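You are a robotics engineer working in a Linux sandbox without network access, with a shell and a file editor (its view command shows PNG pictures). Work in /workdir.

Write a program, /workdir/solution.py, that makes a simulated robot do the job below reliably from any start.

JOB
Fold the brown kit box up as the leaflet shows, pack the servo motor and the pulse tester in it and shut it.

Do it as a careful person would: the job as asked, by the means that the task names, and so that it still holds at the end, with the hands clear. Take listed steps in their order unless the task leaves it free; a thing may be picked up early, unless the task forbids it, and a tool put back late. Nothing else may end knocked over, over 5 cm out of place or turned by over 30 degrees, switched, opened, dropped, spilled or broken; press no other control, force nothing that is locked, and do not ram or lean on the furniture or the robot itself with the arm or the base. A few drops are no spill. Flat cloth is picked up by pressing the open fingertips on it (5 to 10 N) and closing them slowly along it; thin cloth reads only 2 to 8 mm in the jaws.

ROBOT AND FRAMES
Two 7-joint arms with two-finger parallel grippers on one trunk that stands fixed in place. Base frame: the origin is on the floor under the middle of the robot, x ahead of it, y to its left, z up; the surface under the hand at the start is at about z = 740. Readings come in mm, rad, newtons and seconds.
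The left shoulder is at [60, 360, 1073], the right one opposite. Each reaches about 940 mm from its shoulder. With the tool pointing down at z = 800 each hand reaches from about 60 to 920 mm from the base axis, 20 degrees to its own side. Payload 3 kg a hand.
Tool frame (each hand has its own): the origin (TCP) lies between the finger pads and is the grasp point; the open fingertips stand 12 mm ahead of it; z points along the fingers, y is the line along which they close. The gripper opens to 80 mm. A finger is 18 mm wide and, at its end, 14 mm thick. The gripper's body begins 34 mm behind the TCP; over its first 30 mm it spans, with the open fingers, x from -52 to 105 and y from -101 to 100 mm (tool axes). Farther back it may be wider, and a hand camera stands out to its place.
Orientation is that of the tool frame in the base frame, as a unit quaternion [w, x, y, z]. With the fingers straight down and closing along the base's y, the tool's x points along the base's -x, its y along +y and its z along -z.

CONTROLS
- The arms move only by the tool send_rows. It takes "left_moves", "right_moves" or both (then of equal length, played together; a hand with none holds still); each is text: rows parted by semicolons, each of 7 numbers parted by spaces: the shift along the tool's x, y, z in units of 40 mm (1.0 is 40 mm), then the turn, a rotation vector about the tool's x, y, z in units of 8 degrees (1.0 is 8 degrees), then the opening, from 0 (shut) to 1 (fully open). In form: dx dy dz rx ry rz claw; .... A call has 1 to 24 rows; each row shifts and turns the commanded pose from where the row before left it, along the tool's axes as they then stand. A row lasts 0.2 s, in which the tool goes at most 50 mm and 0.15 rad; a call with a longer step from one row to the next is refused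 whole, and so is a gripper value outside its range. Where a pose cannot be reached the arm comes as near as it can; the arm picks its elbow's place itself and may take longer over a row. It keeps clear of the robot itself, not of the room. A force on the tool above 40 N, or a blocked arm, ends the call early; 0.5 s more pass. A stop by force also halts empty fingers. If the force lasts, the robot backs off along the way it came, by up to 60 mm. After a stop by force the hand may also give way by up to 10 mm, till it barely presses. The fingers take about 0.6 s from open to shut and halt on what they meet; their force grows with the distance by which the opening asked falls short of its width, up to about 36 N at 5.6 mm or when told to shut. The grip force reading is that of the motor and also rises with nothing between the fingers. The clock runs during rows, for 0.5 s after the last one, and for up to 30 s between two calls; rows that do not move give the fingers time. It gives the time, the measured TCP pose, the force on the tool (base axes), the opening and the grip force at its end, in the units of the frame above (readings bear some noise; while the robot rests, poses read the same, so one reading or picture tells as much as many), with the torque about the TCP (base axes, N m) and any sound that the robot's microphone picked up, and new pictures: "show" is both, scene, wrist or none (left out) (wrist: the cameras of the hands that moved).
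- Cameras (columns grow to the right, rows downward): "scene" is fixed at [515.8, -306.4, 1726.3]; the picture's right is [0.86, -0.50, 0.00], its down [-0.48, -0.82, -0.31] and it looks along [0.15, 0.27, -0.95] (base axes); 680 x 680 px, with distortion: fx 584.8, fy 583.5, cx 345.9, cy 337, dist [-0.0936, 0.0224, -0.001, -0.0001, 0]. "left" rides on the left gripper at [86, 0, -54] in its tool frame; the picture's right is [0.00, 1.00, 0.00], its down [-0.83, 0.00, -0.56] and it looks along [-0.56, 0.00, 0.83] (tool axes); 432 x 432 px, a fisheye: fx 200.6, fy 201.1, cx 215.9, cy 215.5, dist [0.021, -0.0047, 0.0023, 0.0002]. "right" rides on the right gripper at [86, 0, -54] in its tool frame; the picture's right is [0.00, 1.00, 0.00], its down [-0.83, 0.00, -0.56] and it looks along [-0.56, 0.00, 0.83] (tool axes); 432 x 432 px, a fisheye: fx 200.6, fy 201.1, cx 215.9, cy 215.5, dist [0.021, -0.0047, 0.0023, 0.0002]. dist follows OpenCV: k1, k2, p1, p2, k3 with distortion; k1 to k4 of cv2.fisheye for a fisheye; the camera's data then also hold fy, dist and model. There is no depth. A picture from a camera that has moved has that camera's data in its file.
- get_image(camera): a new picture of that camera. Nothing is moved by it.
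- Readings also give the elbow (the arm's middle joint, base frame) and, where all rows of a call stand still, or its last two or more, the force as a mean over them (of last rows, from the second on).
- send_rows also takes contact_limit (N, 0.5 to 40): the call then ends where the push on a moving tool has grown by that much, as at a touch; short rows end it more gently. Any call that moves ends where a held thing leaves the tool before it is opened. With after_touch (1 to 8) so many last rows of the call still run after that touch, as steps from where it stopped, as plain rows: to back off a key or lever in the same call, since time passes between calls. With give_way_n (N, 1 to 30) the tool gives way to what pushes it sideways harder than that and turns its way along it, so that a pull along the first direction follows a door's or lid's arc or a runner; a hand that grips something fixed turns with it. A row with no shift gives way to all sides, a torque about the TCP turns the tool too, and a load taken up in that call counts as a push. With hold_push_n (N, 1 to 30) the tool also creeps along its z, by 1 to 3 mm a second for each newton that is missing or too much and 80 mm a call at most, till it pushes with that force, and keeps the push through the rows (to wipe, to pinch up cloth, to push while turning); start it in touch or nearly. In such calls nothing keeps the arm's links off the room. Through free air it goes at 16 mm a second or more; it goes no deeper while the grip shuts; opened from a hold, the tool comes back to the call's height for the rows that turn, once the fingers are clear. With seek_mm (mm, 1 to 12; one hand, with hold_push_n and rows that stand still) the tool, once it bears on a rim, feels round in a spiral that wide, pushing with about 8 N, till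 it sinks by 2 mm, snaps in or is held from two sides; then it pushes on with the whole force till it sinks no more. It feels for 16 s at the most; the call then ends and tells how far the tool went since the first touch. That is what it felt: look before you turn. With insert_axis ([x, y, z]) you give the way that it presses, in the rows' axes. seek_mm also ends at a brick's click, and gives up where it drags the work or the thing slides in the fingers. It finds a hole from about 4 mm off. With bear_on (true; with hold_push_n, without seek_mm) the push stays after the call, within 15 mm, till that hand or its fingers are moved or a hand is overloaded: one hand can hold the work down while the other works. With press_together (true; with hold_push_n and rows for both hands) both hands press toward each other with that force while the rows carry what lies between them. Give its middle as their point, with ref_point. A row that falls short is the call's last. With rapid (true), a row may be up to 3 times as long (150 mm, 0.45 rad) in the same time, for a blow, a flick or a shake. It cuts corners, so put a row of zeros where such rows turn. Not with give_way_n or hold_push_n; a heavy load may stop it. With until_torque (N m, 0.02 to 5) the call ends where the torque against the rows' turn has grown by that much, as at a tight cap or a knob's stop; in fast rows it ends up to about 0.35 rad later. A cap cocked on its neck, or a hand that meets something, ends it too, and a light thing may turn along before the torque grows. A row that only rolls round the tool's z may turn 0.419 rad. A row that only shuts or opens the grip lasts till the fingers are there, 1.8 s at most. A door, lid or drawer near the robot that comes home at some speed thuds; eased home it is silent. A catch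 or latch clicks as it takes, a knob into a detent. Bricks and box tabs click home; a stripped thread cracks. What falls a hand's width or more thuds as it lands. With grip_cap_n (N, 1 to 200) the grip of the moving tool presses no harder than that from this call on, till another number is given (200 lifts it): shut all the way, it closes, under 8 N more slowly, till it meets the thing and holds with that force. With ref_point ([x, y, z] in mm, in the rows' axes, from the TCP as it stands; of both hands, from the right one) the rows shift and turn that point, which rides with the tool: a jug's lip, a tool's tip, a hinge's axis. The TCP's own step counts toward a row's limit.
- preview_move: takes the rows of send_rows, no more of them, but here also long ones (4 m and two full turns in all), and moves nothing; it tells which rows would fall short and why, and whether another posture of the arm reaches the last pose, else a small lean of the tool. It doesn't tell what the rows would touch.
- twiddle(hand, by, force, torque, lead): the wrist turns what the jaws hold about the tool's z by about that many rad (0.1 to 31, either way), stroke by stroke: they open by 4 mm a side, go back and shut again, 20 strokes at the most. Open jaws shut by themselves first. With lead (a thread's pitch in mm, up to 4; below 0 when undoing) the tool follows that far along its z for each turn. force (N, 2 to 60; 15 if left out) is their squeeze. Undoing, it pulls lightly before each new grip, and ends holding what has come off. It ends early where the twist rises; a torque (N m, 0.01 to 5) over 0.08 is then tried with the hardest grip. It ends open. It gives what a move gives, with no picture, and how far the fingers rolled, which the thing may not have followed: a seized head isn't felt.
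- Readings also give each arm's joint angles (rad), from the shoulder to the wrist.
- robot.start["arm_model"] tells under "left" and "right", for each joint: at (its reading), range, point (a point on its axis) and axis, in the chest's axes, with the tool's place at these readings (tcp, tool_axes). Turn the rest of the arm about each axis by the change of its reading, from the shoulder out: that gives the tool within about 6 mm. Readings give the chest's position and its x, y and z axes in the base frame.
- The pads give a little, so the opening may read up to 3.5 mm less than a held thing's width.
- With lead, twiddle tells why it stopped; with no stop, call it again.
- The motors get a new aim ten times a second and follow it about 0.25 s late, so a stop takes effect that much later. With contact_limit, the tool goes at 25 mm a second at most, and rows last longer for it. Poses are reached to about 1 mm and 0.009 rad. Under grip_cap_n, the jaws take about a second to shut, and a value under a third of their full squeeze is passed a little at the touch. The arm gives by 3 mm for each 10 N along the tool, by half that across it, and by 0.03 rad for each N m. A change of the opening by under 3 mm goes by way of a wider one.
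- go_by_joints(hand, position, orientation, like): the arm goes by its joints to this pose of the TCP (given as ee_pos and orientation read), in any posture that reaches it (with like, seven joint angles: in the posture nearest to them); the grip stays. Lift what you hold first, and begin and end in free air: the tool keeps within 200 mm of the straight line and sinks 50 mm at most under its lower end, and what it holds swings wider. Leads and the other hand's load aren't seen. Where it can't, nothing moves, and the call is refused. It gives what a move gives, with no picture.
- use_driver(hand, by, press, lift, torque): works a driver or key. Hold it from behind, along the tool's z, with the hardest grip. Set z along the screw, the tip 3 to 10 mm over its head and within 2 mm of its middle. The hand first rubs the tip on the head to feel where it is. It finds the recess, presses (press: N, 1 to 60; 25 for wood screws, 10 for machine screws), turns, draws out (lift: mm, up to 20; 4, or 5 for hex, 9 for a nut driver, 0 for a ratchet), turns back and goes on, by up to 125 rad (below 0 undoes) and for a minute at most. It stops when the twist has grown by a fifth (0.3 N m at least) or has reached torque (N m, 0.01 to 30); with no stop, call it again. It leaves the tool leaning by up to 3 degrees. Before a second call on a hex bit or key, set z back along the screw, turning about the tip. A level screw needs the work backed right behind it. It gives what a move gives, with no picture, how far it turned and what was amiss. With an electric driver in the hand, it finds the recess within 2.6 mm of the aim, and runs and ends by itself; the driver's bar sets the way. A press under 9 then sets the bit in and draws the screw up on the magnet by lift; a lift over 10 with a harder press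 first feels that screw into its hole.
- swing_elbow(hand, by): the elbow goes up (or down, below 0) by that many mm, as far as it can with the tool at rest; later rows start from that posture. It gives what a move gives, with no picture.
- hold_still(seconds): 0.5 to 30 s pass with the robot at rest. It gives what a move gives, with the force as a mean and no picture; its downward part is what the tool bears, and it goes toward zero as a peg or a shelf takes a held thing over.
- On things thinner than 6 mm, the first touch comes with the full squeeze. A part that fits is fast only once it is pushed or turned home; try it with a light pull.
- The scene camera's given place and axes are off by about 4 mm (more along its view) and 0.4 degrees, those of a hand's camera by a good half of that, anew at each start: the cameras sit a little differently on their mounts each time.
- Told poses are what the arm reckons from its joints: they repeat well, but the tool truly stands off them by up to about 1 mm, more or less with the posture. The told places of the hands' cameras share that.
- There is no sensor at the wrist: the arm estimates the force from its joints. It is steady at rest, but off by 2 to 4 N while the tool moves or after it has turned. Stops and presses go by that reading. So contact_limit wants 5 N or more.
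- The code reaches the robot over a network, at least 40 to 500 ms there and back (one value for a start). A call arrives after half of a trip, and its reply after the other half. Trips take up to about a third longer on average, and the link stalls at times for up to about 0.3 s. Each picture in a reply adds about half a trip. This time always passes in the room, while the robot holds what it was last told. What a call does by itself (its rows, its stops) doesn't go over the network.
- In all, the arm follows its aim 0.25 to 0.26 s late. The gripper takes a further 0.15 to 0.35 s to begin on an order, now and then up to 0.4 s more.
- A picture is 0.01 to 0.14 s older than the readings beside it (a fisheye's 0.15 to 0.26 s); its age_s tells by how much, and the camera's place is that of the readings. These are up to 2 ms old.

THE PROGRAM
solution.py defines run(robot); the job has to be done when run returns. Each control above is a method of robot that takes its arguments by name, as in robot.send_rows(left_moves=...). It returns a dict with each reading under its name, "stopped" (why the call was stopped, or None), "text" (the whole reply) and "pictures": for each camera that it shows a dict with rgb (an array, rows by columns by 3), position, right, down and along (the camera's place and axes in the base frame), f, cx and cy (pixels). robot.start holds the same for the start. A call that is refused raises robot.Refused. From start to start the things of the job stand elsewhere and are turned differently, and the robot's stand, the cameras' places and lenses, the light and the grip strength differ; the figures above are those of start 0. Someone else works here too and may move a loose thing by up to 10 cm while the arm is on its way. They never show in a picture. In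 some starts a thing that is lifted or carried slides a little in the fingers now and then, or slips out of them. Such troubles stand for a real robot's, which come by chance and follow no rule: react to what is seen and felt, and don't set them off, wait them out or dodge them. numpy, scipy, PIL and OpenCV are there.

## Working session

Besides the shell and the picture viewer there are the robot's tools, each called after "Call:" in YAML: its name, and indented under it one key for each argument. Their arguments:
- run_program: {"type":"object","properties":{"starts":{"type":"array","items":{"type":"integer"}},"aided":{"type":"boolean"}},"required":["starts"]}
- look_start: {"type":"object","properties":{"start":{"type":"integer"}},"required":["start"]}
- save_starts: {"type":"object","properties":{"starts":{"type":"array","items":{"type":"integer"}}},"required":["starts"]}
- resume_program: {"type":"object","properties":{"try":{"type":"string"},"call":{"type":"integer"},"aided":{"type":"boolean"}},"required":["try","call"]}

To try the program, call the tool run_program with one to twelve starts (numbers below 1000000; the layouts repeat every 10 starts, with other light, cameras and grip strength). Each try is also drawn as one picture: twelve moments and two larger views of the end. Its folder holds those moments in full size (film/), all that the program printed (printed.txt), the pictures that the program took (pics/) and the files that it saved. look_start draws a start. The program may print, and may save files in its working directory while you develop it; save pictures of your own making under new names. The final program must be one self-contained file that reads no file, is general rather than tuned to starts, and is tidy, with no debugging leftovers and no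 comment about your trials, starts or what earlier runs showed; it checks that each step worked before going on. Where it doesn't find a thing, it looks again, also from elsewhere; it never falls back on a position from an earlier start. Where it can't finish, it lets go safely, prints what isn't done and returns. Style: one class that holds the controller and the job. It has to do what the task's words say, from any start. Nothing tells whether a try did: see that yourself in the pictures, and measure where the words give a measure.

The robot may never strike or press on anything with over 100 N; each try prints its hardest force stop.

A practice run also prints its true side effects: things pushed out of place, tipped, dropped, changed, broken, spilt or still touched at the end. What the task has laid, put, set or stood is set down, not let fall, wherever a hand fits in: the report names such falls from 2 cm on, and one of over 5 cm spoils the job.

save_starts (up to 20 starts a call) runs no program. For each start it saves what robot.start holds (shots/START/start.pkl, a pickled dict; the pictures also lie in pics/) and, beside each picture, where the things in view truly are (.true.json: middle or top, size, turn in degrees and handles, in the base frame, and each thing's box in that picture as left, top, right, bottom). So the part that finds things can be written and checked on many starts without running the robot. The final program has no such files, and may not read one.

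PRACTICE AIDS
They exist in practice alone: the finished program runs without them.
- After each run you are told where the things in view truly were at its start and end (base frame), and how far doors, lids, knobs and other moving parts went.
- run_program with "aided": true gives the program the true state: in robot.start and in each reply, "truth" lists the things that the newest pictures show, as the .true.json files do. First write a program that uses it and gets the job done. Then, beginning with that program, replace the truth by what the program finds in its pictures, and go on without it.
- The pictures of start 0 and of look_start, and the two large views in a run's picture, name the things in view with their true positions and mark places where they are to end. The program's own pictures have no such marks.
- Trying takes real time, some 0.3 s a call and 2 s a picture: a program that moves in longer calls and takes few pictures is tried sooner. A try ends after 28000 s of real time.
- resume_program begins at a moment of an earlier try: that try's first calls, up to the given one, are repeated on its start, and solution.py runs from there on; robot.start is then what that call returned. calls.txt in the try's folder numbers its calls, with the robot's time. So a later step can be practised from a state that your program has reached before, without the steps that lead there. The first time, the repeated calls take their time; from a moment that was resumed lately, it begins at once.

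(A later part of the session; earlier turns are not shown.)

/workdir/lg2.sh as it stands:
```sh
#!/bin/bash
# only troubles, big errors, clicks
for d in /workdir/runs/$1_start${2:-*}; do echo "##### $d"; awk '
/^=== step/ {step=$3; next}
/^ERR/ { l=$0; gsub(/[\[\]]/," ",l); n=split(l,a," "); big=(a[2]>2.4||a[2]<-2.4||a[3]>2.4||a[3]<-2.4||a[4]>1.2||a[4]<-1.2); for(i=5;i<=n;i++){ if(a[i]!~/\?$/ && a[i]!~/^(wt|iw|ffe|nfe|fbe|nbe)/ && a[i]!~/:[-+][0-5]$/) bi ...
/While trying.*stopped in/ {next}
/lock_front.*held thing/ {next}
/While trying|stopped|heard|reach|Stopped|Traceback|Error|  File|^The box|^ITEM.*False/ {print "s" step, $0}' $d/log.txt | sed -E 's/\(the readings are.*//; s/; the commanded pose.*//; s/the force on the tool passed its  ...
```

Call:
run_program:
  starts: [21,22,24,25,26,27,29]
  aided: true

```text
start 21: the program ran to its end; ended at 713 s after 298 calls; force stops 0; side effects: none; picture: runs/040_start21/film.png
truly, at the start (base frame, mm): brown kit box middle [742.0, -58.0, 741.0], turned -178.0 degrees; servo motor middle [632.0, 201.0, 750.0], turned 151.0 degrees; brown kit box inside top [742.0, -59.0, 743.0], turned -178.0 degrees; pulse tester middle [740.0, 195.0, 750.0], turned -61.0 degrees; brown kit box right back ear middle [641.0, -172.0, 741.0], turned to 0.0 degrees (shut 90.0, open 0.0); brown kit box right lid wing middle [655.0, -281.0, 741.0], turned to 0.0 degrees (shut 90.0, open 0.0); brown kit box right side middle [636.0, -62.0, 741.0], turned to 0.0 degrees (shut 90.0, open 0.0); brown kit box back wall middle [746.0, -168.0, 741.0], turned to -0.0 degrees (shut 90.0, open 0.0); brown kit box lid middle [750.0, -274.0, 741.0], turned to 0.0 degrees (shut 90.0, open 0.0); clogged carbon filter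 middle [660.0, 360.0, 754.0], turned -99.0 degrees; brown kit box right front ear middle [632.0, 51.0, 741.0], turned to -0.0 degrees (shut 90.0, open 0.0); brown kit box lid flap middle [754.0, -374.0, 741.0], turned to 0.0 degrees (shut 90.0, open 0.0); brown kit box inner wall middle [735.0, 107.0, 741.0], turned to 0.0 degrees (shut 90.0, open 0.0); brown kit box front wall middle [737.0, 53.0, 741.0], turned to -0.0 degrees (shut 90.0, open 0.0); brown kit box left back ear middle [851.0, -163.0, 741.0], turned to 0.0 degrees (shut 90.0, open 0.0); brown kit box left lid wing middle [846.0, -273.0, 741.0], turned to 0.0 degrees (shut 90.0, open 0.0)
truly, at the end (base frame, mm): brown kit box inside top [648.0, -36.0, 743.0], turned -180.0 degrees; brown kit box wall top middle [648.0, 50.0, 790.0], turned to 76.7 degrees (shut 90.0, open 0.0); brown kit box lid flap middle [648.0, 41.0, 767.0], turned to 86.2 degrees (shut 90.0, open 0.0); brown kit box inner wall middle [648.0, 46.0, 767.0], turned to 102.2 degrees (shut 90.0, open 0.0); brown kit box front wall middle [648.0, 53.0, 766.0], turned to 89.6 degrees (shut 90.0, open 0.0); brown kit box lid middle [648.0, -41.0, 788.0], turned to 93.5 degrees (shut 90.0, open 0.0); brown kit box left side middle [730.0, -33.0, 766.0], turned to 89.4 degrees (shut 90.0, open 0.0); brown kit box right lid wing middle [573.0, -38.0, 770.0], turned to 96.2 degrees (shut 90.0, open 0.0); brown kit box right side middle [567.0, -34.0, 766.0], turned to 91.5 degrees (shut 90.0, open 0.0); brown kit box back wall middle [649.0, -122.0, 766.0], turned to 87.5 degrees (shut 90.0, open 0.0); clogged carbon filter middle [660.0, 360.0, 754.0], turned -99.0 degrees
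truly, parts that move: brown kit box right back ear turns from 90 (shut) to 0 (open) degrees: 0 at the start, -29.8 to 166.6 on the way, 89.5 at the end; brown kit box right lid wing turns from 90 (shut) to 0 (open) degrees: 0 at the start, 0 to 172 on the way, 96.2 at the end; brown kit box right side turns from 90 (shut) to 0 (open) degrees: 0 at the start, 0 to 147.6 on the way, 91.5 at the end; brown kit box back wall turns from 90 (shut) to 0 (open) degrees: -0 at the start, -1.7 to 90.5 on the way, 87.5 at the end; brown kit box lid turns from 90 (shut) to 0 (open) degrees: 0 at the start, -0.7 to 93.5 on the way, 93.5 at the end; brown kit box right front ear turns from 90 (shut) to 0 (open) degrees: -0 at the start, -29.9 to 158.9 on the way, 89.6 at the end; brown kit box lid flap turns from 90 (shut) to 0 (open) degrees: 0 at the start, 0 to 91.3 on the way, 86.2 at the end; brown kit box inner wall turns from 90 (shut) to 0 (open) degrees: 0 at the start, 0 to 121.6 on the way, 102.2 at the end

start 22: the program ran to its end; ended at 706 s after 317 calls; force stops 0; side effects: none; picture: runs/040_start22/film.png
truly, at the start (base frame, mm): brown kit box middle [663.0, -180.0, 741.0], turned 175.0 degrees; servo motor middle [893.0, -98.0, 750.0], turned 45.0 degrees; brown kit box inside top [662.0, -182.0, 743.0], turned 175.0 degrees; pulse tester middle [853.0, 9.0, 750.0], turned 151.0 degrees; brown kit box right lid wing middle [547.0, -390.0, 741.0], turned to 0.0 degrees (shut 90.0, open 0.0); brown kit box lid middle [642.0, -396.0, 741.0], turned to 0.0 degrees (shut 90.0, open 0.0); brown kit box right back ear middle [547.0, -280.0, 741.0], turned to 0.0 degrees (shut 90.0, open 0.0); brown kit box back wall middle [652.0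, -291.0, 741.0], turned to -0.0 degrees (shut 90.0, open 0.0); brown kit box lid flap middle [633.0, -496.0, 741.0], turned to 0.0 degrees (shut 90.0, open 0.0); brown kit box left lid wing middle [737.0, -408.0, 741.0], turned to 0.0 degrees (shut 90.0, open 0.0); brown kit box left back ear middle [757.0, -300.0, 741.0], turned to 0.0 degrees (shut 90.0, open 0.0); brown kit box right side middle [557.0, -170.0, 741.0], turned to -0.0 degrees (shut 90.0, open 0.0); brown kit box left side middle [768.0, -190.0, 741.0], turned to 0.0 degrees (shut 90.0, open 0.0); brown kit box front wall middle [673.0, -70.0, 741.0], turned to -0.0 degrees (shut 90.0, open 0.0); brown kit box right front ear middle [568.0, -59.0, 741.0], turned to -0.0 degrees (shut 90.0, open 0.0)
truly, at the end (base frame, mm): brown kit box middle [648.0, -37.0, 741.0], turned 180.0 degrees; brown kit box inside top [648.0, -39.0, 743.0], turned 180.0 degrees; brown kit box wall top middle [648.0, 46.0, 790.0], turned to 78.6 degrees (shut 90.0, open 0.0); brown kit box inner wall middle [648.0, 43.0, 767.0], turned to 100.4 degrees (shut 90.0, open 0.0); brown kit box lid flap middle [648.0, 38.0, 766.0], turned to 85.9 degrees (shut 90.0, open 0.0); brown kit box front wall middle [648.0, 50.0, 766.0], turned to 89.5 degrees (shut 90.0, open 0.0); brown kit box lid middle [648.0, -44.0, 788.0], turned to 93.8 degrees (shut 90.0, open 0.0); brown kit box left lid wing middle [723.0, -42.0, 769.0], turned to 95.3 degrees (shut 90.0, open 0.0); brown kit box left side middle [729.0, -38.0, 766.0], turned to 89.4 degrees (shut 90.0, open 0.0); brown kit box right lid wing middle [572.0, -41.0, 769.0], turned to 95.6 degrees (shut 90.0, open 0.0); brown kit box right side middle [566.0, -36.0, 766.0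], turned to 90.6 degrees (shut 90.0, open 0.0); clogged carbon filter middle [660.0, 160.0, 754.0], turned -99.0 degrees; brown kit box back wall middle [647.0, -125.0, 766.0], turned to 87.5 degrees (shut 90.0, open 0.0); white knob nut middle [800.0, 265.0, 823.0], turned -90.0 degrees; absorber grille middle [800.0, 340.0, 822.0], turned -90.0 degrees; smoke absorber middle [800.0, 340.0, 783.0], turned -90.0 degrees
truly, parts that move: brown kit box right lid wing turns from 90 (shut) to 0 (open) degrees: 0 at the start, 0 to 172 on the way, 95.6 at the end; brown kit box lid turns from 90 (shut) to 0 (open) degrees: 0 at the start, -0.7 to 93.8 on the way, 93.8 at the end; brown kit box right back ear turns from 90 (shut) to 0 (open) degrees: 0 at the start, -29.5 to 163.2 on the way, 89.5 at the end; brown kit box back wall turns from 90 (shut) to 0 (open) degrees: -0 at the start, -1.7 to 90.5 on the way, 87.5 at the end; brown kit box lid flap turns from 90 (shut) to 0 (open) degrees: 0 at the start, 0 to 91.3 on the way, 85.9 at the end; brown kit box left lid wing turns from 90 (shut) to 0 (open) degrees: 0 at the start, 0 to 172 on the way, 95.3 at the end; brown kit box left back ear turns from 90 (shut) to 0 (open) degrees: 0 at the start, -27.5 to 163 on the way, 89.6 at the end; brown kit box right side turns from 90 (shut) to 0 (open) degrees: -0 at the start, -0 to 147.5 on the way, 90.6 at the end

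start 24: the program ran to its end; ended at 899 s after 373 calls; force stops 0; side effects: none; picture: runs/040_start24/film.png
truly, at the start (base frame, mm): brown kit box middle [750.0, -248.0, 741.0], turned -177.0 degrees; servo motor middle [620.0, 98.0, 750.0], turned -50.0 degrees; brown kit box inside top [750.0, -250.0, 743.0], turned -177.0 degrees; pulse tester middle [769.0, 0.0, 750.0], turned -99.0 degrees; brown kit box right side middle [645.0, -254.0, 741.0], turned to 0.0 degrees (shut 90.0, open 0.0); brown kit box right back ear middle [651.0, -364.0, 741.0], turned to 0.0 degrees (shut 90.0, open 0.0); brown kit box right front ear middle [639.0, -142.0, 741.0], turned to -0.0 degrees (shut 90.0, open 0.0); clogged carbon filter middle [660.0, 260.0, 754.0], turned -99.0 degrees; brown kit box right lid wing middle [667.0, -473.0, 741.0], turned to 0.0 degrees (shut 90.0, open 0.0); brown kit box inner wall middle [741.0, -83.0, 741.0], turned to 0.0 degrees (shut 90.0, open 0.0); brown kit box back wall middle [756.0, -359.0, 741.0], turned to -0.0 degrees (shut 90.0, open 0.0); brown kit box wall top middle [743.0, -110.0, 741.0], turned to -0.0 degrees (shut 90.0, open 0.0); brown kit box front wall middle [744.0, -138.0, 741.0], turned to -0.0 degrees (shut 90.0, open 0.0); brown kit box lid middle [762.0, -464.0, 741.0], turned to 0.0 degrees (shut 90.0, open 0.0)
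truly, at the end (base frame, mm): brown kit box middle [648.0, -37.0, 741.0], turned -180.0 degrees; brown kit box inside top [648.0, -39.0, 743.0], turned -180.0 degrees; brown kit box wall top middle [648.0, 46.0, 790.0], turned to 76.3 degrees (shut 90.0, open 0.0); brown kit box inner wall middle [648.0, 42.0, 767.0], turned to 102.6 degrees (shut 90.0, open 0.0); brown kit box lid flap middle [648.0, 38.0, 767.0], turned to 86.2 degrees (shut 90.0, open 0.0); brown kit box front wall middle [648.0, 49.0, 766.0], turned to 89.6 degrees (shut 90.0, open 0.0); brown kit box lid middle [648.0, -44.0, 788.0], turned to 93.5 degrees (shut 90.0, open 0.0); brown kit box left side middle [730.0, -37.0, 766.0], turned to 89.4 degrees (shut 90.0, open 0.0); brown kit box right lid wing middle [573.0, -42.0, 770.0], turned to 95.9 degrees (shut 90.0, open 0.0); brown kit box right side middle [567.0, -38.0, 766.0], turned to 90.6 degrees (shut 90.0, open 0.0); brown kit box back wall middle [648.0, -125.0, 766.0], turned to 87.5 degrees (shut 90.0, open 0.0); clogged carbon filter middle [660.0, 260.0, 754.0], turned -99.0 degrees; white knob nut middle [800.0, 365.0, 823.0], turned -90.0 degrees; leaflet middle [1026.0, -307.0, 873.0], turned -76.0 degrees; absorber grille middle [800.0, 440.0, 822.0], turned -90.0 degrees; smoke absorber middle [800.0, 440.0, 783.0], turned -90.0 degrees
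truly, parts that move: brown kit box right side turns from 90 (shut) to 0 (open) degrees: 0 at the start, 0 to 146.5 on the way, 90.6 at the end; brown kit box right back ear turns from 90 (shut) to 0 (open) degrees: 0 at the start, -27.4 to 165.7 on the way, 89.5 at the end; brown kit box right front ear turns from 90 (shut) to 0 (open) degrees: -0 at the start, -27.4 to 157.4 on the way, 89.6 at the end; brown kit box right lid wing turns from 90 (shut) to 0 (open) degrees: 0 at the start, 0 to 172 on the way, 95.9 at the end; brown kit box inner wall turns from 90 (shut) to 0 (open) degrees: 0 at the start, 0 to 121.2 on the way, 102.6 at the end; brown kit box back wall turns from 90 (shut) to 0 (open) degrees: -0 at the start, -1.8 to 90.5 on the way, 87.5 at the end; brown kit box wall top turns from 90 (shut) to 0 (open) degrees: -0 at the start, -0.2 to 80.5 on the way, 76.3 at the end; brown kit box front wall turns from 90 (shut) to 0 (open) degrees: -0 at the start, -0 to 93.4 on the way, 89.6 at the end

start 25: the program ran to its end; ended at 692 s after 305 calls; force stops 0; side effects: none; picture: runs/040_start25/film.png
truly, at the start (base frame, mm): brown kit box middle [709.0, -165.0, 741.0], turned -174.0 degrees; servo motor middle [801.0, 134.0, 750.0], turned 85.0 degrees; brown kit box inside top [709.0, -167.0, 743.0], turned -174.0 degrees; pulse tester middle [710.0, 130.0, 750.0], turned -145.0 degrees; brown kit box right back ear middle [615.0, -285.0, 741.0], turned to 0.0 degrees (shut 90.0, open 0.0); brown kit box right side middle [604.0, -176.0, 741.0], turned to 0.0 degrees (shut 90.0, open 0.0); brown kit box back wall middle [720.0, -276.0, 741.0], turned to -0.0 degrees (shut 90.0, open 0.0); brown kit box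 right lid wing middle [636.0, -393.0, 741.0], turned to 0.0 degrees (shut 90.0, open 0.0); brown kit box lid middle [730.0, -381.0, 741.0], turned to 0.0 degrees (shut 90.0, open 0.0); brown kit box right front ear middle [593.0, -64.0, 741.0], turned to -0.0 degrees (shut 90.0, open 0.0); brown kit box left back ear middle [825.0, -265.0, 741.0], turned to 0.0 degrees (shut 90.0, open 0.0); brown kit box front wall middle [698.0, -55.0, 741.0], turned to -0.0 degrees (shut 90.0, open 0.0); brown kit box left side middle [814.0, -155.0, 741.0], turned to 0.0 degrees (shut 90.0, open 0.0); brown kit box wall top middle [695.0, -28.0, 741.0], turned to -0.0 degrees (shut 90.0, open 0.0); brown kit box left lid wing middle [826.0, -374.0, 741.0], turned to 0.0 degrees (shut 90.0, open 0.0); brown kit box inner wall middle [693.0, -1.0, 741.0], turned to 0.0 degrees (shut 90.0, open 0.0)
truly, at the end (base frame, mm): brown kit box inside top [698.0, 15.0, 743.0], turned 180.0 degrees; brown kit box wall top middle [698.0, 100.0, 790.0], turned to 77.5 degrees (shut 90.0, open 0.0); brown kit box lid flap middle [698.0, 92.0, 768.0], turned to 86.5 degrees (shut 90.0, open 0.0); brown kit box inner wall middle [698.0, 96.0, 767.0], turned to 101.4 degrees (shut 90.0, open 0.0); brown kit box front wall middle [698.0, 103.0, 766.0], turned to 89.6 degrees (shut 90.0, open 0.0); brown kit box lid middle [698.0, 9.0, 789.0], turned to 93.1 degrees (shut 90.0, open 0.0); brown kit box left side middle [779.0, 16.0, 766.0], turned to 89.3 degrees (shut 90.0, open 0.0); brown kit box right side middle [616.0, 17.0, 766.0], turned to 90.6 degrees (shut 90.0, open 0.0); brown kit box back wall middle [697.0, -71.0, 766.0], turned to 87.4 degrees (shut 90.0, open 0.0); clogged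 carbon filter middle [710.0, 310.0, 754.0], turned -99.0 degrees; white knob nut middle [850.0, 415.0, 823.0], turned -90.0 degrees; leaflet middle [1096.0, -185.0, 873.0], turned -108.0 degrees; absorber grille middle [850.0, 490.0, 822.0], turned -90.0 degrees; smoke absorber middle [850.0, 490.0, 783.0], turned -90.0 degrees
truly, parts that move: brown kit box right back ear turns from 90 (shut) to 0 (open) degrees: 0 at the start, -27.9 to 164.2 on the way, 89.4 at the end; brown kit box right side turns from 90 (shut) to 0 (open) degrees: 0 at the start, 0 to 147 on the way, 90.6 at the end; brown kit box back wall turns from 90 (shut) to 0 (open) degrees: -0 at the start, -1.7 to 90.5 on the way, 87.4 at the end; brown kit box right lid wing turns from 90 (shut) to 0 (open) degrees: 0 at the start, 0 to 172 on the way, 95.4 at the end; brown kit box lid turns from 90 (shut) to 0 (open) degrees: 0 at the start, -0.8 to 93.1 on the way, 93.1 at the end; brown kit box right front ear turns from 90 (shut) to 0 (open) degrees: -0 at the start, -27.9 to 157.7 on the way, 89.6 at the end; brown kit box left back ear turns from 90 (shut) to 0 (open) degrees: 0 at the start, -23.6 to 163.1 on the way, 89.7 at the end; brown kit box front wall turns from 90 (shut) to 0 (open) degrees: -0 at the start, -0 to 93.4 on the way, 89.6 at the end

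start 26: the program ran to its end; ended at 668 s after 292 calls; force stops 0; side effects: none; picture: runs/040_start26/film.png
truly, at the start (base frame, mm): brown kit box middle [738.0, -176.0, 741.0], turned 173.0 degrees; servo motor middle [603.0, 4.0, 750.0], turned -48.0 degrees; brown kit box inside top [738.0, -177.0, 743.0], turned 173.0 degrees; pulse tester middle [651.0, 122.0, 750.0], turned 85.0 degrees; brown kit box right lid wing middle [615.0, -381.0, 741.0], turned to 0.0 degrees (shut 90.0, open 0.0); brown kit box right back ear middle [620.0, -271.0, 741.0], turned to 0.0 degrees (shut 90.0, open 0.0); clogged carbon filter middle [660.0, 310.0, 754.0], turned -99.0 degrees; brown kit box lid middle [711.0, -390.0, 741.0], turned to 0.0 degrees (shut 90.0, open 0.0); brown kit box back wall middle [724.0, -286.0, 741.0], turned to -0.0 degrees (shut 90.0, open 0.0); brown kit box right side middle [634.0, -162.0, 741.0], turned to 0.0 degrees (shut 90.0, open 0.0); brown kit box lid flap middle [698.0, -490.0, 741.0], turned to 0.0 degrees (shut 90.0, open 0.0); brown kit box left lid wing middle [805.0, -406.0, 741.0], turned to 0.0 degrees (shut 90.0, open 0.0); white knob nut middle [800.0, 415.0, 823.0], turned -90.0 degrees; brown kit box left back ear middle [829.0, -299.0, 741.0], turned to 0.0 degrees (shut 90.0, open 0.0); brown kit box right front ear middle [648.0, -51.0, 741.0], turned to -0.0 degrees (shut 90.0, open 0.0); brown kit box inner wall middle [760.0, -12.0, 741.0], turned to 0.0 degrees (shut 90.0, open 0.0)
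truly, at the end (base frame, mm): brown kit box inside top [648.0, -39.0, 743.0], turned 180.0 degrees; brown kit box wall top middle [648.0, 46.0, 790.0], turned to 77.3 degrees (shut 90.0, open 0.0); brown kit box inner wall middle [648.0, 42.0, 767.0], turned to 101.7 degrees (shut 90.0, open 0.0); brown kit box lid flap middle [648.0, 38.0, 767.0], turned to 86.3 degrees (shut 90.0, open 0.0); brown kit box front wall middle [648.0, 49.0, 766.0], turned to 89.6 degrees (shut 90.0, open 0.0); brown kit box lid middle [648.0, -45.0, 788.0], turned to 93.4 degrees (shut 90.0, open 0.0); brown kit box left side middle [729.0, -38.0, 766.0], turned to 89.3 degrees (shut 90.0, open 0.0); brown kit box right lid wing middle [572.0, -42.0, 769.0], turned to 95.7 degrees (shut 90.0, open 0.0); brown kit box right side middle [567.0, -38.0, 766.0], turned to 91.6 degrees (shut 90.0, open 0.0); brown kit box back wall middle [648.0, -125.0, 766.0], turned to 87.6 degrees (shut 90.0, open 0.0); clogged carbon filter middle [660.0, 310.0, 754.0], turned -99.0 degrees; leaflet middle [1026.0, -246.0, 873.0], turned -87.0 degrees; white knob nut middle [800.0, 415.0, 823.0], turned -90.0 degrees
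truly, parts that move: brown kit box right lid wing turns from 90 (shut) to 0 (open) degrees: 0 at the start, 0 to 172 on the way, 95.7 at the end; brown kit box right back ear turns from 90 (shut) to 0 (open) degrees: 0 at the start, -30.1 to 164.1 on the way, 89.5 at the end; brown kit box lid turns from 90 (shut) to 0 (open) degrees: 0 at the start, -0.8 to 93.4 on the way, 93.4 at the end; brown kit box back wall turns from 90 (shut) to 0 (open) degrees: -0 at the start, -1.8 to 90.5 on the way, 87.6 at the end; brown kit box right side turns from 90 (shut) to 0 (open) degrees: 0 at the start, 0 to 147.7 on the way, 91.6 at the end; brown kit box lid flap turns from 90 (shut) to 0 (open) degrees: 0 at the start, 0 to 93.6 on the way, 86.3 at the end; brown kit box left lid wing turns from 90 (shut) to 0 (open) degrees: 0 at the start, 0 to 172 on the way, 95.4 at the end; brown kit box left back ear turns from 90 (shut) to 0 (open) degrees: 0 at the start, -27.9 to 162.6 on the way, 89.5 at the end

start 27: the program ran to its end; ended at 669 s after 303 calls; force stops 0; side effects: none; picture: runs/040_start27/film.png
truly, at the start (base frame, mm): brown kit box middle [712.0, 0.0, 741.0], turned -164.0 degrees; servo motor middle [734.0, 214.0, 750.0], turned 170.0 degrees; brown kit box inside top [712.0, -2.0, 743.0], turned -164.0 degrees; pulse tester middle [828.0, 304.0, 750.0], turned 115.0 degrees; brown kit box right back ear middle [641.0, -136.0, 741.0], turned to 0.0 degrees (shut 90.0, open 0.0); brown kit box right side middle [610.0, -30.0, 741.0], turned to -0.0 degrees (shut 90.0, open 0.0); brown kit box right lid wing middle [681.0, -238.0, 741.0], turned to 0.0 degrees (shut 90.0, open 0.0); brown kit box back wall middle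 [742.0, -107.0, 741.0], turned to -0.0 degrees (shut 90.0, open 0.0); clogged carbon filter middle [660.0, 410.0, 754.0], turned -99.0 degrees; brown kit box right front ear middle [579.0, 78.0, 741.0], turned to -0.0 degrees (shut 90.0, open 0.0); brown kit box lid middle [772.0, -208.0, 741.0], turned to 0.0 degrees (shut 90.0, open 0.0); brown kit box inner wall middle [666.0, 158.0, 741.0], turned to 0.0 degrees (shut 90.0, open 0.0); brown kit box wall top middle [673.0, 132.0, 741.0], turned to 0.0 degrees (shut 90.0, open 0.0); brown kit box front wall middle [681.0, 106.0, 741.0], turned to -0.0 degrees (shut 90.0, open 0.0); white knob nut middle [800.0, 515.0, 823.0], turned -90.0 degrees; brown kit box left back ear middle [844.0, -77.0, 742.0], turned to 0.0 degrees (shut 90.0, open 0.0)
truly, at the end (base frame, mm): brown kit box inside top [648.0, -40.0, 743.0], turned 180.0 degrees; brown kit box wall top middle [649.0, 46.0, 790.0], turned to 77.7 degrees (shut 90.0, open 0.0); brown kit box lid flap middle [649.0, 37.0, 768.0], turned to 86.5 degrees (shut 90.0, open 0.0); brown kit box inner wall middle [649.0, 42.0, 767.0], turned to 101.3 degrees (shut 90.0, open 0.0); brown kit box front wall middle [649.0, 49.0, 766.0], turned to 89.6 degrees (shut 90.0, open 0.0); brown kit box lid middle [648.0, -45.0, 789.0], turned to 93.1 degrees (shut 90.0, open 0.0); brown kit box left lid wing middle [724.0, -42.0, 770.0], turned to 95.2 degrees (shut 90.0, open 0.0); brown kit box left side middle [730.0, -38.0, 766.0], turned to 89.3 degrees (shut 90.0, open 0.0); brown kit box right lid wing middle [573.0, -42.0, 770.0], turned to 95.5 degrees (shut 90.0, open 0.0); brown kit box right side middle [567.0, -38.0, 766.0], turned to 90.8 degrees (shut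 90.0, open 0.0); brown kit box back wall middle [648.0, -126.0, 766.0], turned to 87.4 degrees (shut 90.0, open 0.0); clogged carbon filter middle [660.0, 410.0, 754.0], turned -99.0 degrees; leaflet middle [1074.0, -76.0, 873.0], turned -83.0 degrees
truly, parts that move: brown kit box right back ear turns from 90 (shut) to 0 (open) degrees: 0 at the start, -28.4 to 162.7 on the way, 89.4 at the end; brown kit box right side turns from 90 (shut) to 0 (open) degrees: -0 at the start, -0 to 147.2 on the way, 90.8 at the end; brown kit box right lid wing turns from 90 (shut) to 0 (open) degrees: 0 at the start, 0 to 172 on the way, 95.5 at the end; brown kit box back wall turns from 90 (shut) to 0 (open) degrees: -0 at the start, -1.8 to 90.5 on the way, 87.4 at the end; brown kit box right front ear turns from 90 (shut) to 0 (open) degrees: -0 at the start, -28.4 to 158.3 on the way, 89.6 at the end; brown kit box lid turns from 90 (shut) to 0 (open) degrees: 0 at the start, -0.8 to 93.1 on the way, 93.1 at the end; brown kit box inner wall turns from 90 (shut) to 0 (open) degrees: 0 at the start, 0 to 121.3 on the way, 101.3 at the end; brown kit box wall top turns from 90 (shut) to 0 (open) degrees: 0 at the start, -0.2 to 81.1 on the way, 77.7 at the end

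start 29: the program ran to its end; ended at 691 s after 316 calls; force stops 0; side effects: none; picture: runs/040_start29/film.png
truly, at the start (base frame, mm): brown kit box middle [713.0, -223.0, 741.0], turned -167.0 degrees; servo motor middle [677.0, 26.0, 750.0], turned -173.0 degrees; brown kit box inside top [714.0, -225.0, 743.0], turned -167.0 degrees; pulse tester middle [802.0, 63.0, 750.0], turned 172.0 degrees; brown kit box right side middle [610.0, -247.0, 741.0], turned to 0.0 degrees (shut 90.0, open 0.0); brown kit box right front ear middle [585.0, -138.0, 741.0], turned to -0.0 degrees (shut 90.0, open 0.0); brown kit box right back ear middle [636.0, -354.0, 741.0], turned to 0.0 degrees (shut 90.0, open 0.0); brown kit box front wall middle [688.0, -115.0, 741.0], turned to -0.0 degrees (shut 90.0, open 0.0); brown kit box wall top middle [682.0, -89.0, 741.0], turned to -0.0 degrees (shut 90.0, open 0.0); white knob nut middle [800.0, 515.0, 823.0], turned -90.0 degrees; brown kit box inner wall middle [676.0, -62.0, 741.0], turned to 0.0 degrees (shut 90.0, open 0.0); brown kit box back wall middle [738.0, -331.0, 741.0], turned to -0.0 degrees (shut 90.0, open 0.0); brown kit box right lid wing middle [670.0, -459.0, 741.0], turned to 0.0 degrees (shut 90.0, open 0.0)
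truly, at the end (base frame, mm): brown kit box inside top [648.0, -36.0, 743.0], turned -180.0 degrees; brown kit box wall top middle [647.0, 49.0, 790.0], turned to 76.0 degrees (shut 90.0, open 0.0); brown kit box lid flap middle [647.0, 41.0, 768.0], turned to 86.5 degrees (shut 90.0, open 0.0); brown kit box inner wall middle [647.0, 46.0, 767.0], turned to 102.9 degrees (shut 90.0, open 0.0); brown kit box front wall middle [647.0, 53.0, 766.0], turned to 89.6 degrees (shut 90.0, open 0.0); brown kit box lid middle [648.0, -41.0, 789.0], turned to 93.1 degrees (shut 90.0, open 0.0); brown kit box left lid wing middle [723.0, -38.0, 770.0], turned to 95.1 degrees (shut 90.0, open 0.0); brown kit box left side middle [729.0, -34.0, 766.0], turned to 89.3 degrees (shut 90.0, open 0.0); brown kit box right lid wing middle [572.0, -39.0, 770.0], turned to 95.5 degrees (shut 90.0, open 0.0); brown kit box right side middle [566.0, -34.0, 766.0], turned to 90.8 degrees (shut 90.0, open 0.0); brown kit box back wall middle [648.0, -122.0, 766.0], turned to 87.4 degrees (shut 90.0, open 0.0); clogged carbon filter middle [660.0, 260.0, 754.0], turned -99.0 degrees; leaflet middle [1031.0, -190.0, 873.0], turned -81.0 degrees; smoke absorber middle [800.0, 440.0, 783.0], turned -90.0 degrees
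truly, parts that move: brown kit box right side turns from 90 (shut) to 0 (open) degrees: 0 at the start, 0 to 148.7 on the way, 90.8 at the end; brown kit box right front ear turns from 90 (shut) to 0 (open) degrees: -0 at the start, -34.1 to 156.6 on the way, 89.6 at the end; brown kit box right back ear turns from 90 (shut) to 0 (open) degrees: 0 at the start, -34 to 164.4 on the way, 89.5 at the end; brown kit box front wall turns from 90 (shut) to 0 (open) degrees: -0 at the start, -0 to 93.1 on the way, 89.6 at the end; brown kit box wall top turns from 90 (shut) to 0 (open) degrees: -0 at the start, -0.2 to 80.5 on the way, 76 at the end; brown kit box inner wall turns from 90 (shut) to 0 (open) degrees: 0 at the start, 0 to 121.6 on the way, 102.9 at the end; brown kit box back wall turns from 90 (shut) to 0 (open) degrees: -0 at the start, -1.7 to 90.5 on the way, 87.4 at the end; brown kit box right lid wing turns from 90 (shut) to 0 (open) degrees: 0 at the start, 0 to 172 on the way, 95.5 at the end
```

```bash
cd /workdir; sed -i "s#/While trying/ {next}#/While trying.*stopped in/ {next}\n/lock_front.*held thing/ {next}#; s#/stopped|heard#/While trying|stopped|heard#; s#(wt|iw)#(wt|iw|ffe|nfe|fbe|nbe)#" lg2.sh; ./lg2.sh 040 '*' 170
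```

```text
##### /workdir/runs/040_start21
s6   [141 t=324] lock_front>bear l[623.6 -38.2 757.7] F[-1.  -1.1 29.6] o10 heard: click, click
s18 The box is folded, packed and shut.
##### /workdir/runs/040_start22
s1 ITEM servo motor False None truth [893. -98.  45.] tilt 0
s6   [130 t=277] lock_front>grip l[620.8 -39.6 757.6] F[ 6.5 -5.5 24.9] o10 cap2 heard: click, click
s6 ITEM servo motor False [ 899.8 -100.1   35. ] truth [893. -98.  45.] tilt 0
s18 The box is folded, packed and shut.
##### /workdir/runs/040_start24
s6   [166 t=377] lock_front>grip l[620.9 -41.  758.2] F[ 3.8  1.4 24.3] o10 cap2 heard: click, click
s14 ERR [ 2.7 -1.2  0. ] ffe:-4 nfe:-4 iw:-4 bw:-52? 
s15 ERR [ 2.5 -1.1  0. ] ffe:-4 nfe:-4 iw:-4 
s15 ITEM servo motor False [ 960.5 -140.4  158. ] truth [573.  -9. -93.] tilt 0
s15 ITEM servo motor False [570.6 -10.   90. ] truth [573.  -9. -93.] tilt 0
s15 ITEM servo motor False [570.4 -10.3  90. ] truth [573.  -9. -93.] tilt 0
s15 ITEM servo motor False [570.8 -10.4  90. ] truth [573.  -9. -93.] tilt 0
s15 ITEM servo motor False [570.7 -10.1  90. ] truth [573.  -9. -93.] tilt 0
s15 ITEM servo motor False [570.6 -10.3  90. ] truth [573.  -9. -93.] tilt 0
s15 ITEM servo motor False [570.7 -10.2  90. ] truth [573.  -9. -93.] tilt 0
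s15 ITEM servo motor False [570.9 -10.2  90. ] truth [573.  -9. -93.] tilt 0
s15 While trying to pack the servo motor: the servo motor cannot be reached
s15 ITEM servo motor False [570.8 -10.3  90. ] truth [573.  -9. -93.] tilt 0
s18 The box is folded, packed and shut.
##### /workdir/runs/040_start25
s6   [148 t=328] lock_front>grip l[671.8  11.8 757.6] F[ 4.5  6.  17.9] o9 cap8 heard: click, click
s18 The box is folded, packed and shut.
##### /workdir/runs/040_start26
s6   [135 t=301] lock_front>grip l[622.3 -39.7 757.6] F[ 4.4 -1.  21.2] o11 cap4 heard: click, click
s9 ERR [ 2.6 -1.2 -0.2] ffe:-4 nfe:-5 fw:+5 iw:-27 
s9 ERR [ 2.7 -1.2 -0.5] ffe:-4 nfe:-5 fw:+4 iw:-28 
s9 ERR [ 2.5 -0.6 -0.2] ffe:-4 nfe:-5 fw:+4 iw:-28 
s18 The box is folded, packed and shut.
##### /workdir/runs/040_start27
s6   [145 t=312] lock_front>bear l[621.5 -40.7 757.7] F[ 3.9  2.9 27.5] o10 heard: click, click
s18 The box is folded, packed and shut.
##### /workdir/runs/040_start29
s6   [145 t=307] lock_front>grip l[621.4 -39.3 757.4] F[ 6.6  1.7 25. ] o10 cap2 heard: click, click
s18 The box is folded, packed and shut.
```

```bash
cd /workdir; ls; cat src/build.sh; wc src/*.py; cat src/head.py src/motion.py
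```

```text
__pycache__
cam.py
dev.py
edge0.py
geo0.py
job.py
kin.py
kit.py
lg.sh
lg2.sh
lib.py
mont.py
off.py
pics
reach.py
runs
sheet.py
shots
solution.py
src
st.sh
start0
t1.py
t2.py
t3.py
t4.py
t5.py
t6.py
t7.py
tc1.py
ti1.py
ti2.py
tv1.py
tv2.py
tv3.py
tv4.py
tv5.py
v
#!/bin/bash
cd /workdir/src; cat head.py motion.py see.py look.py fold.py pack.py top.py > /workdir/kit.py
  322  2123 17777 src/fold.py
  109   791  5074 src/head.py
   71   345  3292 src/look.py
  183  1106  9575 src/motion.py
  149   868  7722 src/pack.py
  376  2621 22201 src/see.py
  116   544  5398 src/top.py
 1326  8398 71039 total
"""Fold the brown kit box, pack the servo motor and the pulse tester in it, and shut it.

Lengths are in mm and angles in degrees. Box axes: u runs across the box (away from the robot),
v toward its front wall, and heights count from the table. A box place is (x, y, yaw); a waypoint
is (TCP position, tool axes, opening).

A fingertip cannot get under flat card on a table, so the blank is first slid till part of it
overhangs the table's edge. Card springs back, so every crease is folded well past its angle.
"""
import re
from contextlib import suppress
from functools import partial

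import cv2
import numpy as np
from scipy.spatial.transform import Rotation

X, Y, Z = np.eye(3)
HANDS = ('left', 'right')
SHOULDER = {'left': np.array([60., 360.]), 'right': np.array([60., -360.])}
SIDEWAYS = {'left': -90., 'right': 90.}  # yaw that turns a hand's camera away from the other hand
TABLE = 740.
TIP = 12.2  # from the TCP to the fingertips
REACH = 780.  # from the shoulder, with the tool upright
DEPTH = 298.  # of the part of the table where an upright hand has room
RIM = 6.  # bare table between its edge and the green mat
HOVER, OVER_LID = 150., 260.  # fingertip heights that clear the box, and its raised lid
TRIES = 4

# Each panel: the panel it hangs on, the way it points when flat, and its crease's distance that way.
HINGES = {
    'far side': ('base', X, 81.5), 'near side': ('base', -X, 81.5),
    'far front ear': ('far side', Y, 83.), 'near front ear': ('near side', Y, 83.),
    'far back ear': ('far side', -Y, 83.), 'near back ear': ('near side', -Y, 83.),
    'front wall': ('base', Y, 86.5), 'wall top': ('front wall', Y, 134.5),
    'inner wall': ('wall top', Y, 141.5),
    'back wall': ('base', -Y, 86.5), 'lid': ('back wall', -Y, 134.5), 'flap': ('lid', -Y, 297.5),
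    'far wing': ('lid', X, 77.), 'near wing': ('lid', -X, 77.),
}
# Convex outlines (u, v) in the flat blank. Only the far half is given.
MIDDLE_OUTLINES = {
    'base': [(81.5, -86.5), (81.5, 86.5)],
    'front wall': [(82.4, 86.5), (82.4, 134.5)],
    'wall top': [(78.4, 134.5), (78.4, 141.5)],
    'inner wall': [(78.4, 141.5), (75.8, 186.4)],
    'back wall': [(81., -134.5), (81., -86.5)],
    'lid': [(77., -297.5), (77., -134.5)],
    'flap': [(60., -337.), (72., -297.5)],
}
SIDE_OUTLINES = {
    'side': [(81.5, -83.), (129.5, -83.), (129.5, 83.), (81.5, 83.)],
    'front ear': [(85.5, 83.), (127.3, 83.), (127.3, 122.4), (118., 142.4), (85.5, 142.4)],
    'back ear': [(85.5, -138.4), (118., -138.4), (127.3, -118.4), (127.3, -83.), (85.5, -83.)],
    'wing': [(77., -290.), (116.5, -275.), (116.5, -184.5), (109., -167.), (100., -154.),
             (90., -145.), (77., -140.)],
    'tab': [(28., 186.4), (61., 186.4), (61., 189.5), (28., 189.5)],
}
FRONT_END, FLAP_END = 186.4, -337.
CARD = 3.
EAR_FOLDED = 74.
LID_UP, LID_DOWN = {'back wall': 37., 'lid': 17.}, {'back wall': 1., 'lid': 4.}  # where the creases come to rest

# The things to pack: length, width and height of the body, and how far thin parts stand out from it.
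ITEMS = {'servo motor': ((40., 32., 20.), 7.), 'pulse tester': ((64., 40., 15.), 0.)}
# Colours as log(red / green) and log(blue / green), both less those of the mat.
SERVO_GREY = (0.28, 0.17)

# Maps of the table top: the place of their first cell, a cell's size, and their cells along x and y.
MAP_CORNER, CELL, MAP_CELLS = np.array([400., -720.]), 2., (300, 610)
# Where the two hands go to survey the table, each as (x, y).
STATIONS = [((620., 130.), (620., -260.)), ((690., 280.), (690., -110.)), ((540., 0.), (540., -400.))]


def turn(axis, angle):
    return Rotation.from_rotvec(np.radians(angle) * np.asarray(axis) / np.linalg.norm(axis)).as_matrix()


def facing(yaw):
    """Tool axes with the fingers straight down; at yaw 0 they close along y."""
    return turn(Z, yaw) @ np.diag([-1., 1., -1.])


def ray(angle):
    return np.array([np.cos(np.radians(angle)), np.sin(np.radians(angle))])


def span(start, end, step):
    """Values after start up to end, at most step apart."""
    return np.linspace(start, end, int(abs(end - start) / step) + 2)[1:]


class KitBoxJob:
    def __init__(self, robot):
        self.robot = robot
        self.reply = robot.start
        self.aim = {hand: self.measured(hand, self.reply[hand + '_opening']) for hand in HANDS}
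        self.heard = ''
        self.carrying = None  # the hand that holds one of the things
        self.views = []
        self.mounts = np.zeros(12)  # shift and turn of each hand's camera on its mount
        self.mount_weight = np.diag(np.tile(np.repeat([2.5, 0.25], 3), 2) ** -2.)
        self.edge = None  # a place on the table's edge, with u pointing onto the table
        self.box = np.zeros(3)
        self.folds = dict.fromkeys(HINGES, 0.)
        self.items = {}  # last seen (x, y, yaw) of each thing to pack
        self.clutter = np.ones(MAP_CELLS, np.uint8)  # map of all that is in the way, or not yet seen
        self.pieces = self.cut_pieces()
        self.to_do = ['fold the box', *['pack the ' + name for name in ITEMS], 'shut the box']

    # ---- Moving ----

    def measured(self, hand, opening):
        w, x, y, z = self.reply[hand + '_orientation']
        axes = Rotation.from_quat([x, y, z, w]).as_matrix()
        return np.array(self.reply[hand + '_ee_pos'], float), axes, min(opening, 80.)

    def force(self, hand):
        return np.array(self.reply[hand + '_wrist_force'], float)

    def move(self, step=40., **arguments):
        """Take one or both hands through waypoints; True if a contact_limit ended the move."""
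        paths = {hand: arguments.pop(hand) for hand in HANDS if hand in arguments}
        rows = {hand: [self.aim[hand]] for hand in paths}
        for i in range(max(map(len, paths.values()))):
            legs, count = {}, 1
            for hand, path in paths.items():
                (p0, axes0, _), (p1, axes1, opening) = rows[hand][-1], path[min(i, len(path) - 1)]
                spin = Rotation.from_matrix(axes0.T @ axes1).as_rotvec()
                legs[hand] = p0, p1 - p0, axes0, spin, opening
                count = max(count, np.linalg.norm(p1 - p0) / step, np.linalg.norm(spin) / 0.13)
            for t in np.arange(1, np.ceil(count) + 1) / np.ceil(count):
                for hand, (p0, shift, axes0, spin, opening) in legs.items():
                    rows[hand].append((p0 + t * shift, axes0 @ Rotation.from_rotvec(t * spin).as_matrix(), opening))
        for first in range(1, max(map(len, rows.values())), 24):
            stop = self.send({hand: path[first:first + 24] for hand, path in rows.items()}, arguments)
            if not stop:
                continue
            if 'held thing' in stop and not self.carrying:
                rest = first + int(re.search(r'row (\d+)', stop).group(1))
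                return self.move(step, **{hand: path[rest:] or path[-1:] for hand, path in rows.items()}, **arguments)
            if 'contact_limit' in arguments and not re.search('held thing|out of reach', stop):
                return True
            raise RuntimeError(stop)
        return False

    def send(self, rows, options):
        """Play up to 24 rows and return why they were cut short, if they were."""
        moves = {}
        for hand, path in rows.items():
            lines = []
            for (p0, axes0, _), (p1, axes1, opening) in zip([self.aim[hand]] + path, path):
                spin = Rotation.from_matrix(axes0.T @ axes1).as_rotvec(degrees=True)
                lines.append(' '.join('%.5f' % n for n in (*axes0.T @ (p1 - p0) / 40, *spin / 8, opening / 80)))
            moves[hand + '_moves'] = ';'.join(lines)
        self.reply = self.robot.send_rows(**moves, **options)
        self.aim.update({hand: path[-1] for hand, path in rows.items()})
        self.heard += ' '.join(re.findall('heard:.*', self.reply['text']))
        short = re.search('.*out of reach.*', self.reply['text'])
        stop = self.reply['stopped'] or (short and short.group())
        if stop:
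            self.aim.update({hand: self.measured(hand, self.aim[hand][2])
                             for hand in (HANDS if self.reply['stopped'] else rows)})
        return stop

    def take_bearings(self, hand):
        """A stop leaves the commanded pose a little uncertain; a hand at rest in free air shows it."""
        (aimed, aimed_axes, opening), (position, axes, _) = self.aim[hand], self.measured(hand, 0.)
        spin = Rotation.from_matrix(aimed_axes.T @ axes).as_rotvec()
        share = 1. if np.linalg.norm(position - aimed) > 2 or np.linalg.norm(spin) > 0.02 else 0.2
        self.aim[hand] = aimed + share * (position - aimed), aimed_axes @ Rotation.from_rotvec(share * spin).as_matrix(), opening

    def go(self, hand, *path, **options):
        return self.move(**{hand: list(path)}, **options)

    def grip(self, hand, opening, **options):
        """Set the fingers where the hand stands and return the opening that they come to."""
        self.go(hand, *[self.aim[hand][:2] + (opening,)] * 3, **options)
        return self.reply[hand + '_opening']

    def point(self, spot, place=None):
        """Base-frame position of a spot given in the axes of a place (the box's if left out)."""
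        x, y, yaw = self.box if place is None else place
        return np.asarray(spot, float) @ turn(Z, yaw).T + (x, y, TABLE)

    def local(self, position, place=None):
        x, y, yaw = self.box if place is None else place
        return (np.array([position[0] - x, position[1] - y, 0.]) @ turn(Z, yaw))[:2]

    def at(self, spot, axes, opening=80., part=(0., 0., TIP), place=None):
        """Waypoint that puts a part of the tool on a spot; spot and axes are in box axes."""
        axes = turn(Z, (self.box if place is None else place)[2]) @ axes
        return self.point(spot, place) - axes @ part, axes, opening

    def shifted(self, waypoint, u=0., v=0., up=0.):
        return (waypoint[0] + turn(Z, self.box[2]) @ (u, v, up),) + waypoint[1:]

    @staticmethod
    def over(waypoint, height):
        x, y, z = waypoint[0]
        return (np.array([x, y, max(z, TABLE + TIP + height)]),) + waypoint[1:]

    @staticmethod
    def nearer(hand, waypoint):
        """The waypoint, drawn toward the shoulder if it lies out of reach."""
        outward = waypoint[0][:2] - SHOULDER[hand]
        return (waypoint[0] - np.append(outward, 0.) * max(0., 1 - REACH / np.linalg.norm(outward)),) + waypoint[1:]

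    def fly(self, **goals):
        """Go over everything to each goal; a wide turn goes by way of the middle of the wrist's range."""
        self.rise()
        paths = {}
        for hand, goal in goals.items():
            start, end = self.aim[hand], self.over(goal, self.headroom(hand))
            wide = np.trace(start[1].T @ end[1]) < 0.6
            middle = ((start[0] + end[0]) / 2, facing(SIDEWAYS[hand]), goal[2]) if wide else start
            paths[hand] = [middle, end, goal]
        self.move(**paths)

    def approach(self, **goals):
        """Come down from above: briskly to a little over each goal, then slowly onto it."""
        self.move(**{hand: [self.over(w, self.headroom(hand)), self.shifted(w, up=45)] for hand, w in goals.items()})
        self.move(10., **{hand: [w] for hand, w in goals.items()})

    def slope(self):
        """The lid's angle from lying open on the table."""
        return self.folds['back wall'] + self.folds['lid']

    def headroom(self, hand):
        """The height at which a hand's fingertips pass over the box."""
        return OVER_LID if (25 if hand == 'right' else 95) < self.slope() < 165 else HOVER

    def rise(self, hands=HANDS):
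        """Lift the hands straight up, gently while they may still touch something."""
        paths = {hand: [self.shifted(self.aim[hand], up=8), self.over(self.aim[hand], self.headroom(hand))]
                 for hand in hands if self.aim[hand][0][2] < TABLE + self.headroom(hand)}
        if paths:
            self.move(30., **paths)

    def park(self, hand):
        spot = np.array([480., 1.1 * SHOULDER[hand][1], TABLE + TIP + OVER_LID])
        if np.linalg.norm(self.aim[hand][0] - spot) > 20:
            self.fly(**{hand: (spot, facing(SIDEWAYS[hand]), 80.)})

    def lower_elbows(self):
        """With the elbows out to the sides the wrists have room to lean and turn."""
        for hand in HANDS:
            height = self.reply[hand + '_elbow'][2]
            if height > 1230:
                self.reply = self.robot.swing_elbow(hand=hand, by=float(1170 - height))

    @staticmethod
    def sunk(hand, waypoint, depth):
        """Aim deeper, and a little inward, since a pressing arm gives way outward."""
        outward = waypoint[0][:2] - SHOULDER[hand]
        return (waypoint[0] - depth * np.append(0.3 * outward / np.linalg.norm(outward), 1.),) + waypoint[1:]

    def bear(self, hand, newtons):
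        """Trim a pressing hand's depth till it presses with that force."""
        for _ in range(4):
            force = self.force(hand)[2]
            if abs(force - newtons) < 3.5:
                return
            give = np.clip((self.reply[hand + '_ee_pos'][2] - self.aim[hand][0][2]) / max(force, 1.), 0.25, 0.5)
            self.go(hand, self.sunk(hand, self.aim[hand], np.clip((newtons - force) * give, -5., 6.)), step=3.)
        if self.force(hand)[2] < newtons / 2:
            raise RuntimeError('the %s hand finds nothing to press on' % hand)

    def press(self, hand, waypoint, newtons):
        self.approach(**{hand: self.shifted(waypoint, up=6)})
        self.go(hand, self.sunk(hand, waypoint, 4.), step=4.)
        self.bear(hand, newtons)

    def ease(self, hand, waypoint):
        """Take a short step and, if the card wedges, give it time to slip free."""
        self.go(hand, waypoint, step=3.)
        for _ in range(6):
            if np.linalg.norm(self.force(hand)) < 9:
                return
            self.reply = self.robot.hold_still(seconds=1.5)

    def let_go(self):
        """After a stop: set down what is carried, open the fingers and lift the hands, the pressing one last."""
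        for hand in HANDS:
            if self.carrying == hand and self.reply[hand + '_opening'] > 10:
                position, axes, opening = self.aim[hand]
                self.go(hand, (np.append(position[:2], TABLE + TIP + 5), axes, opening), contact_limit=7.)
        self.carrying = None
        for hand in sorted(HANDS, key=lambda hand: self.force(hand)[2]):
            opening = self.reply[hand + '_opening']
            if opening < 70:
                self.grip(hand, np.clip(opening + 16, 45., 80.), grip_cap_n=200.)
            self.rise([hand])
```

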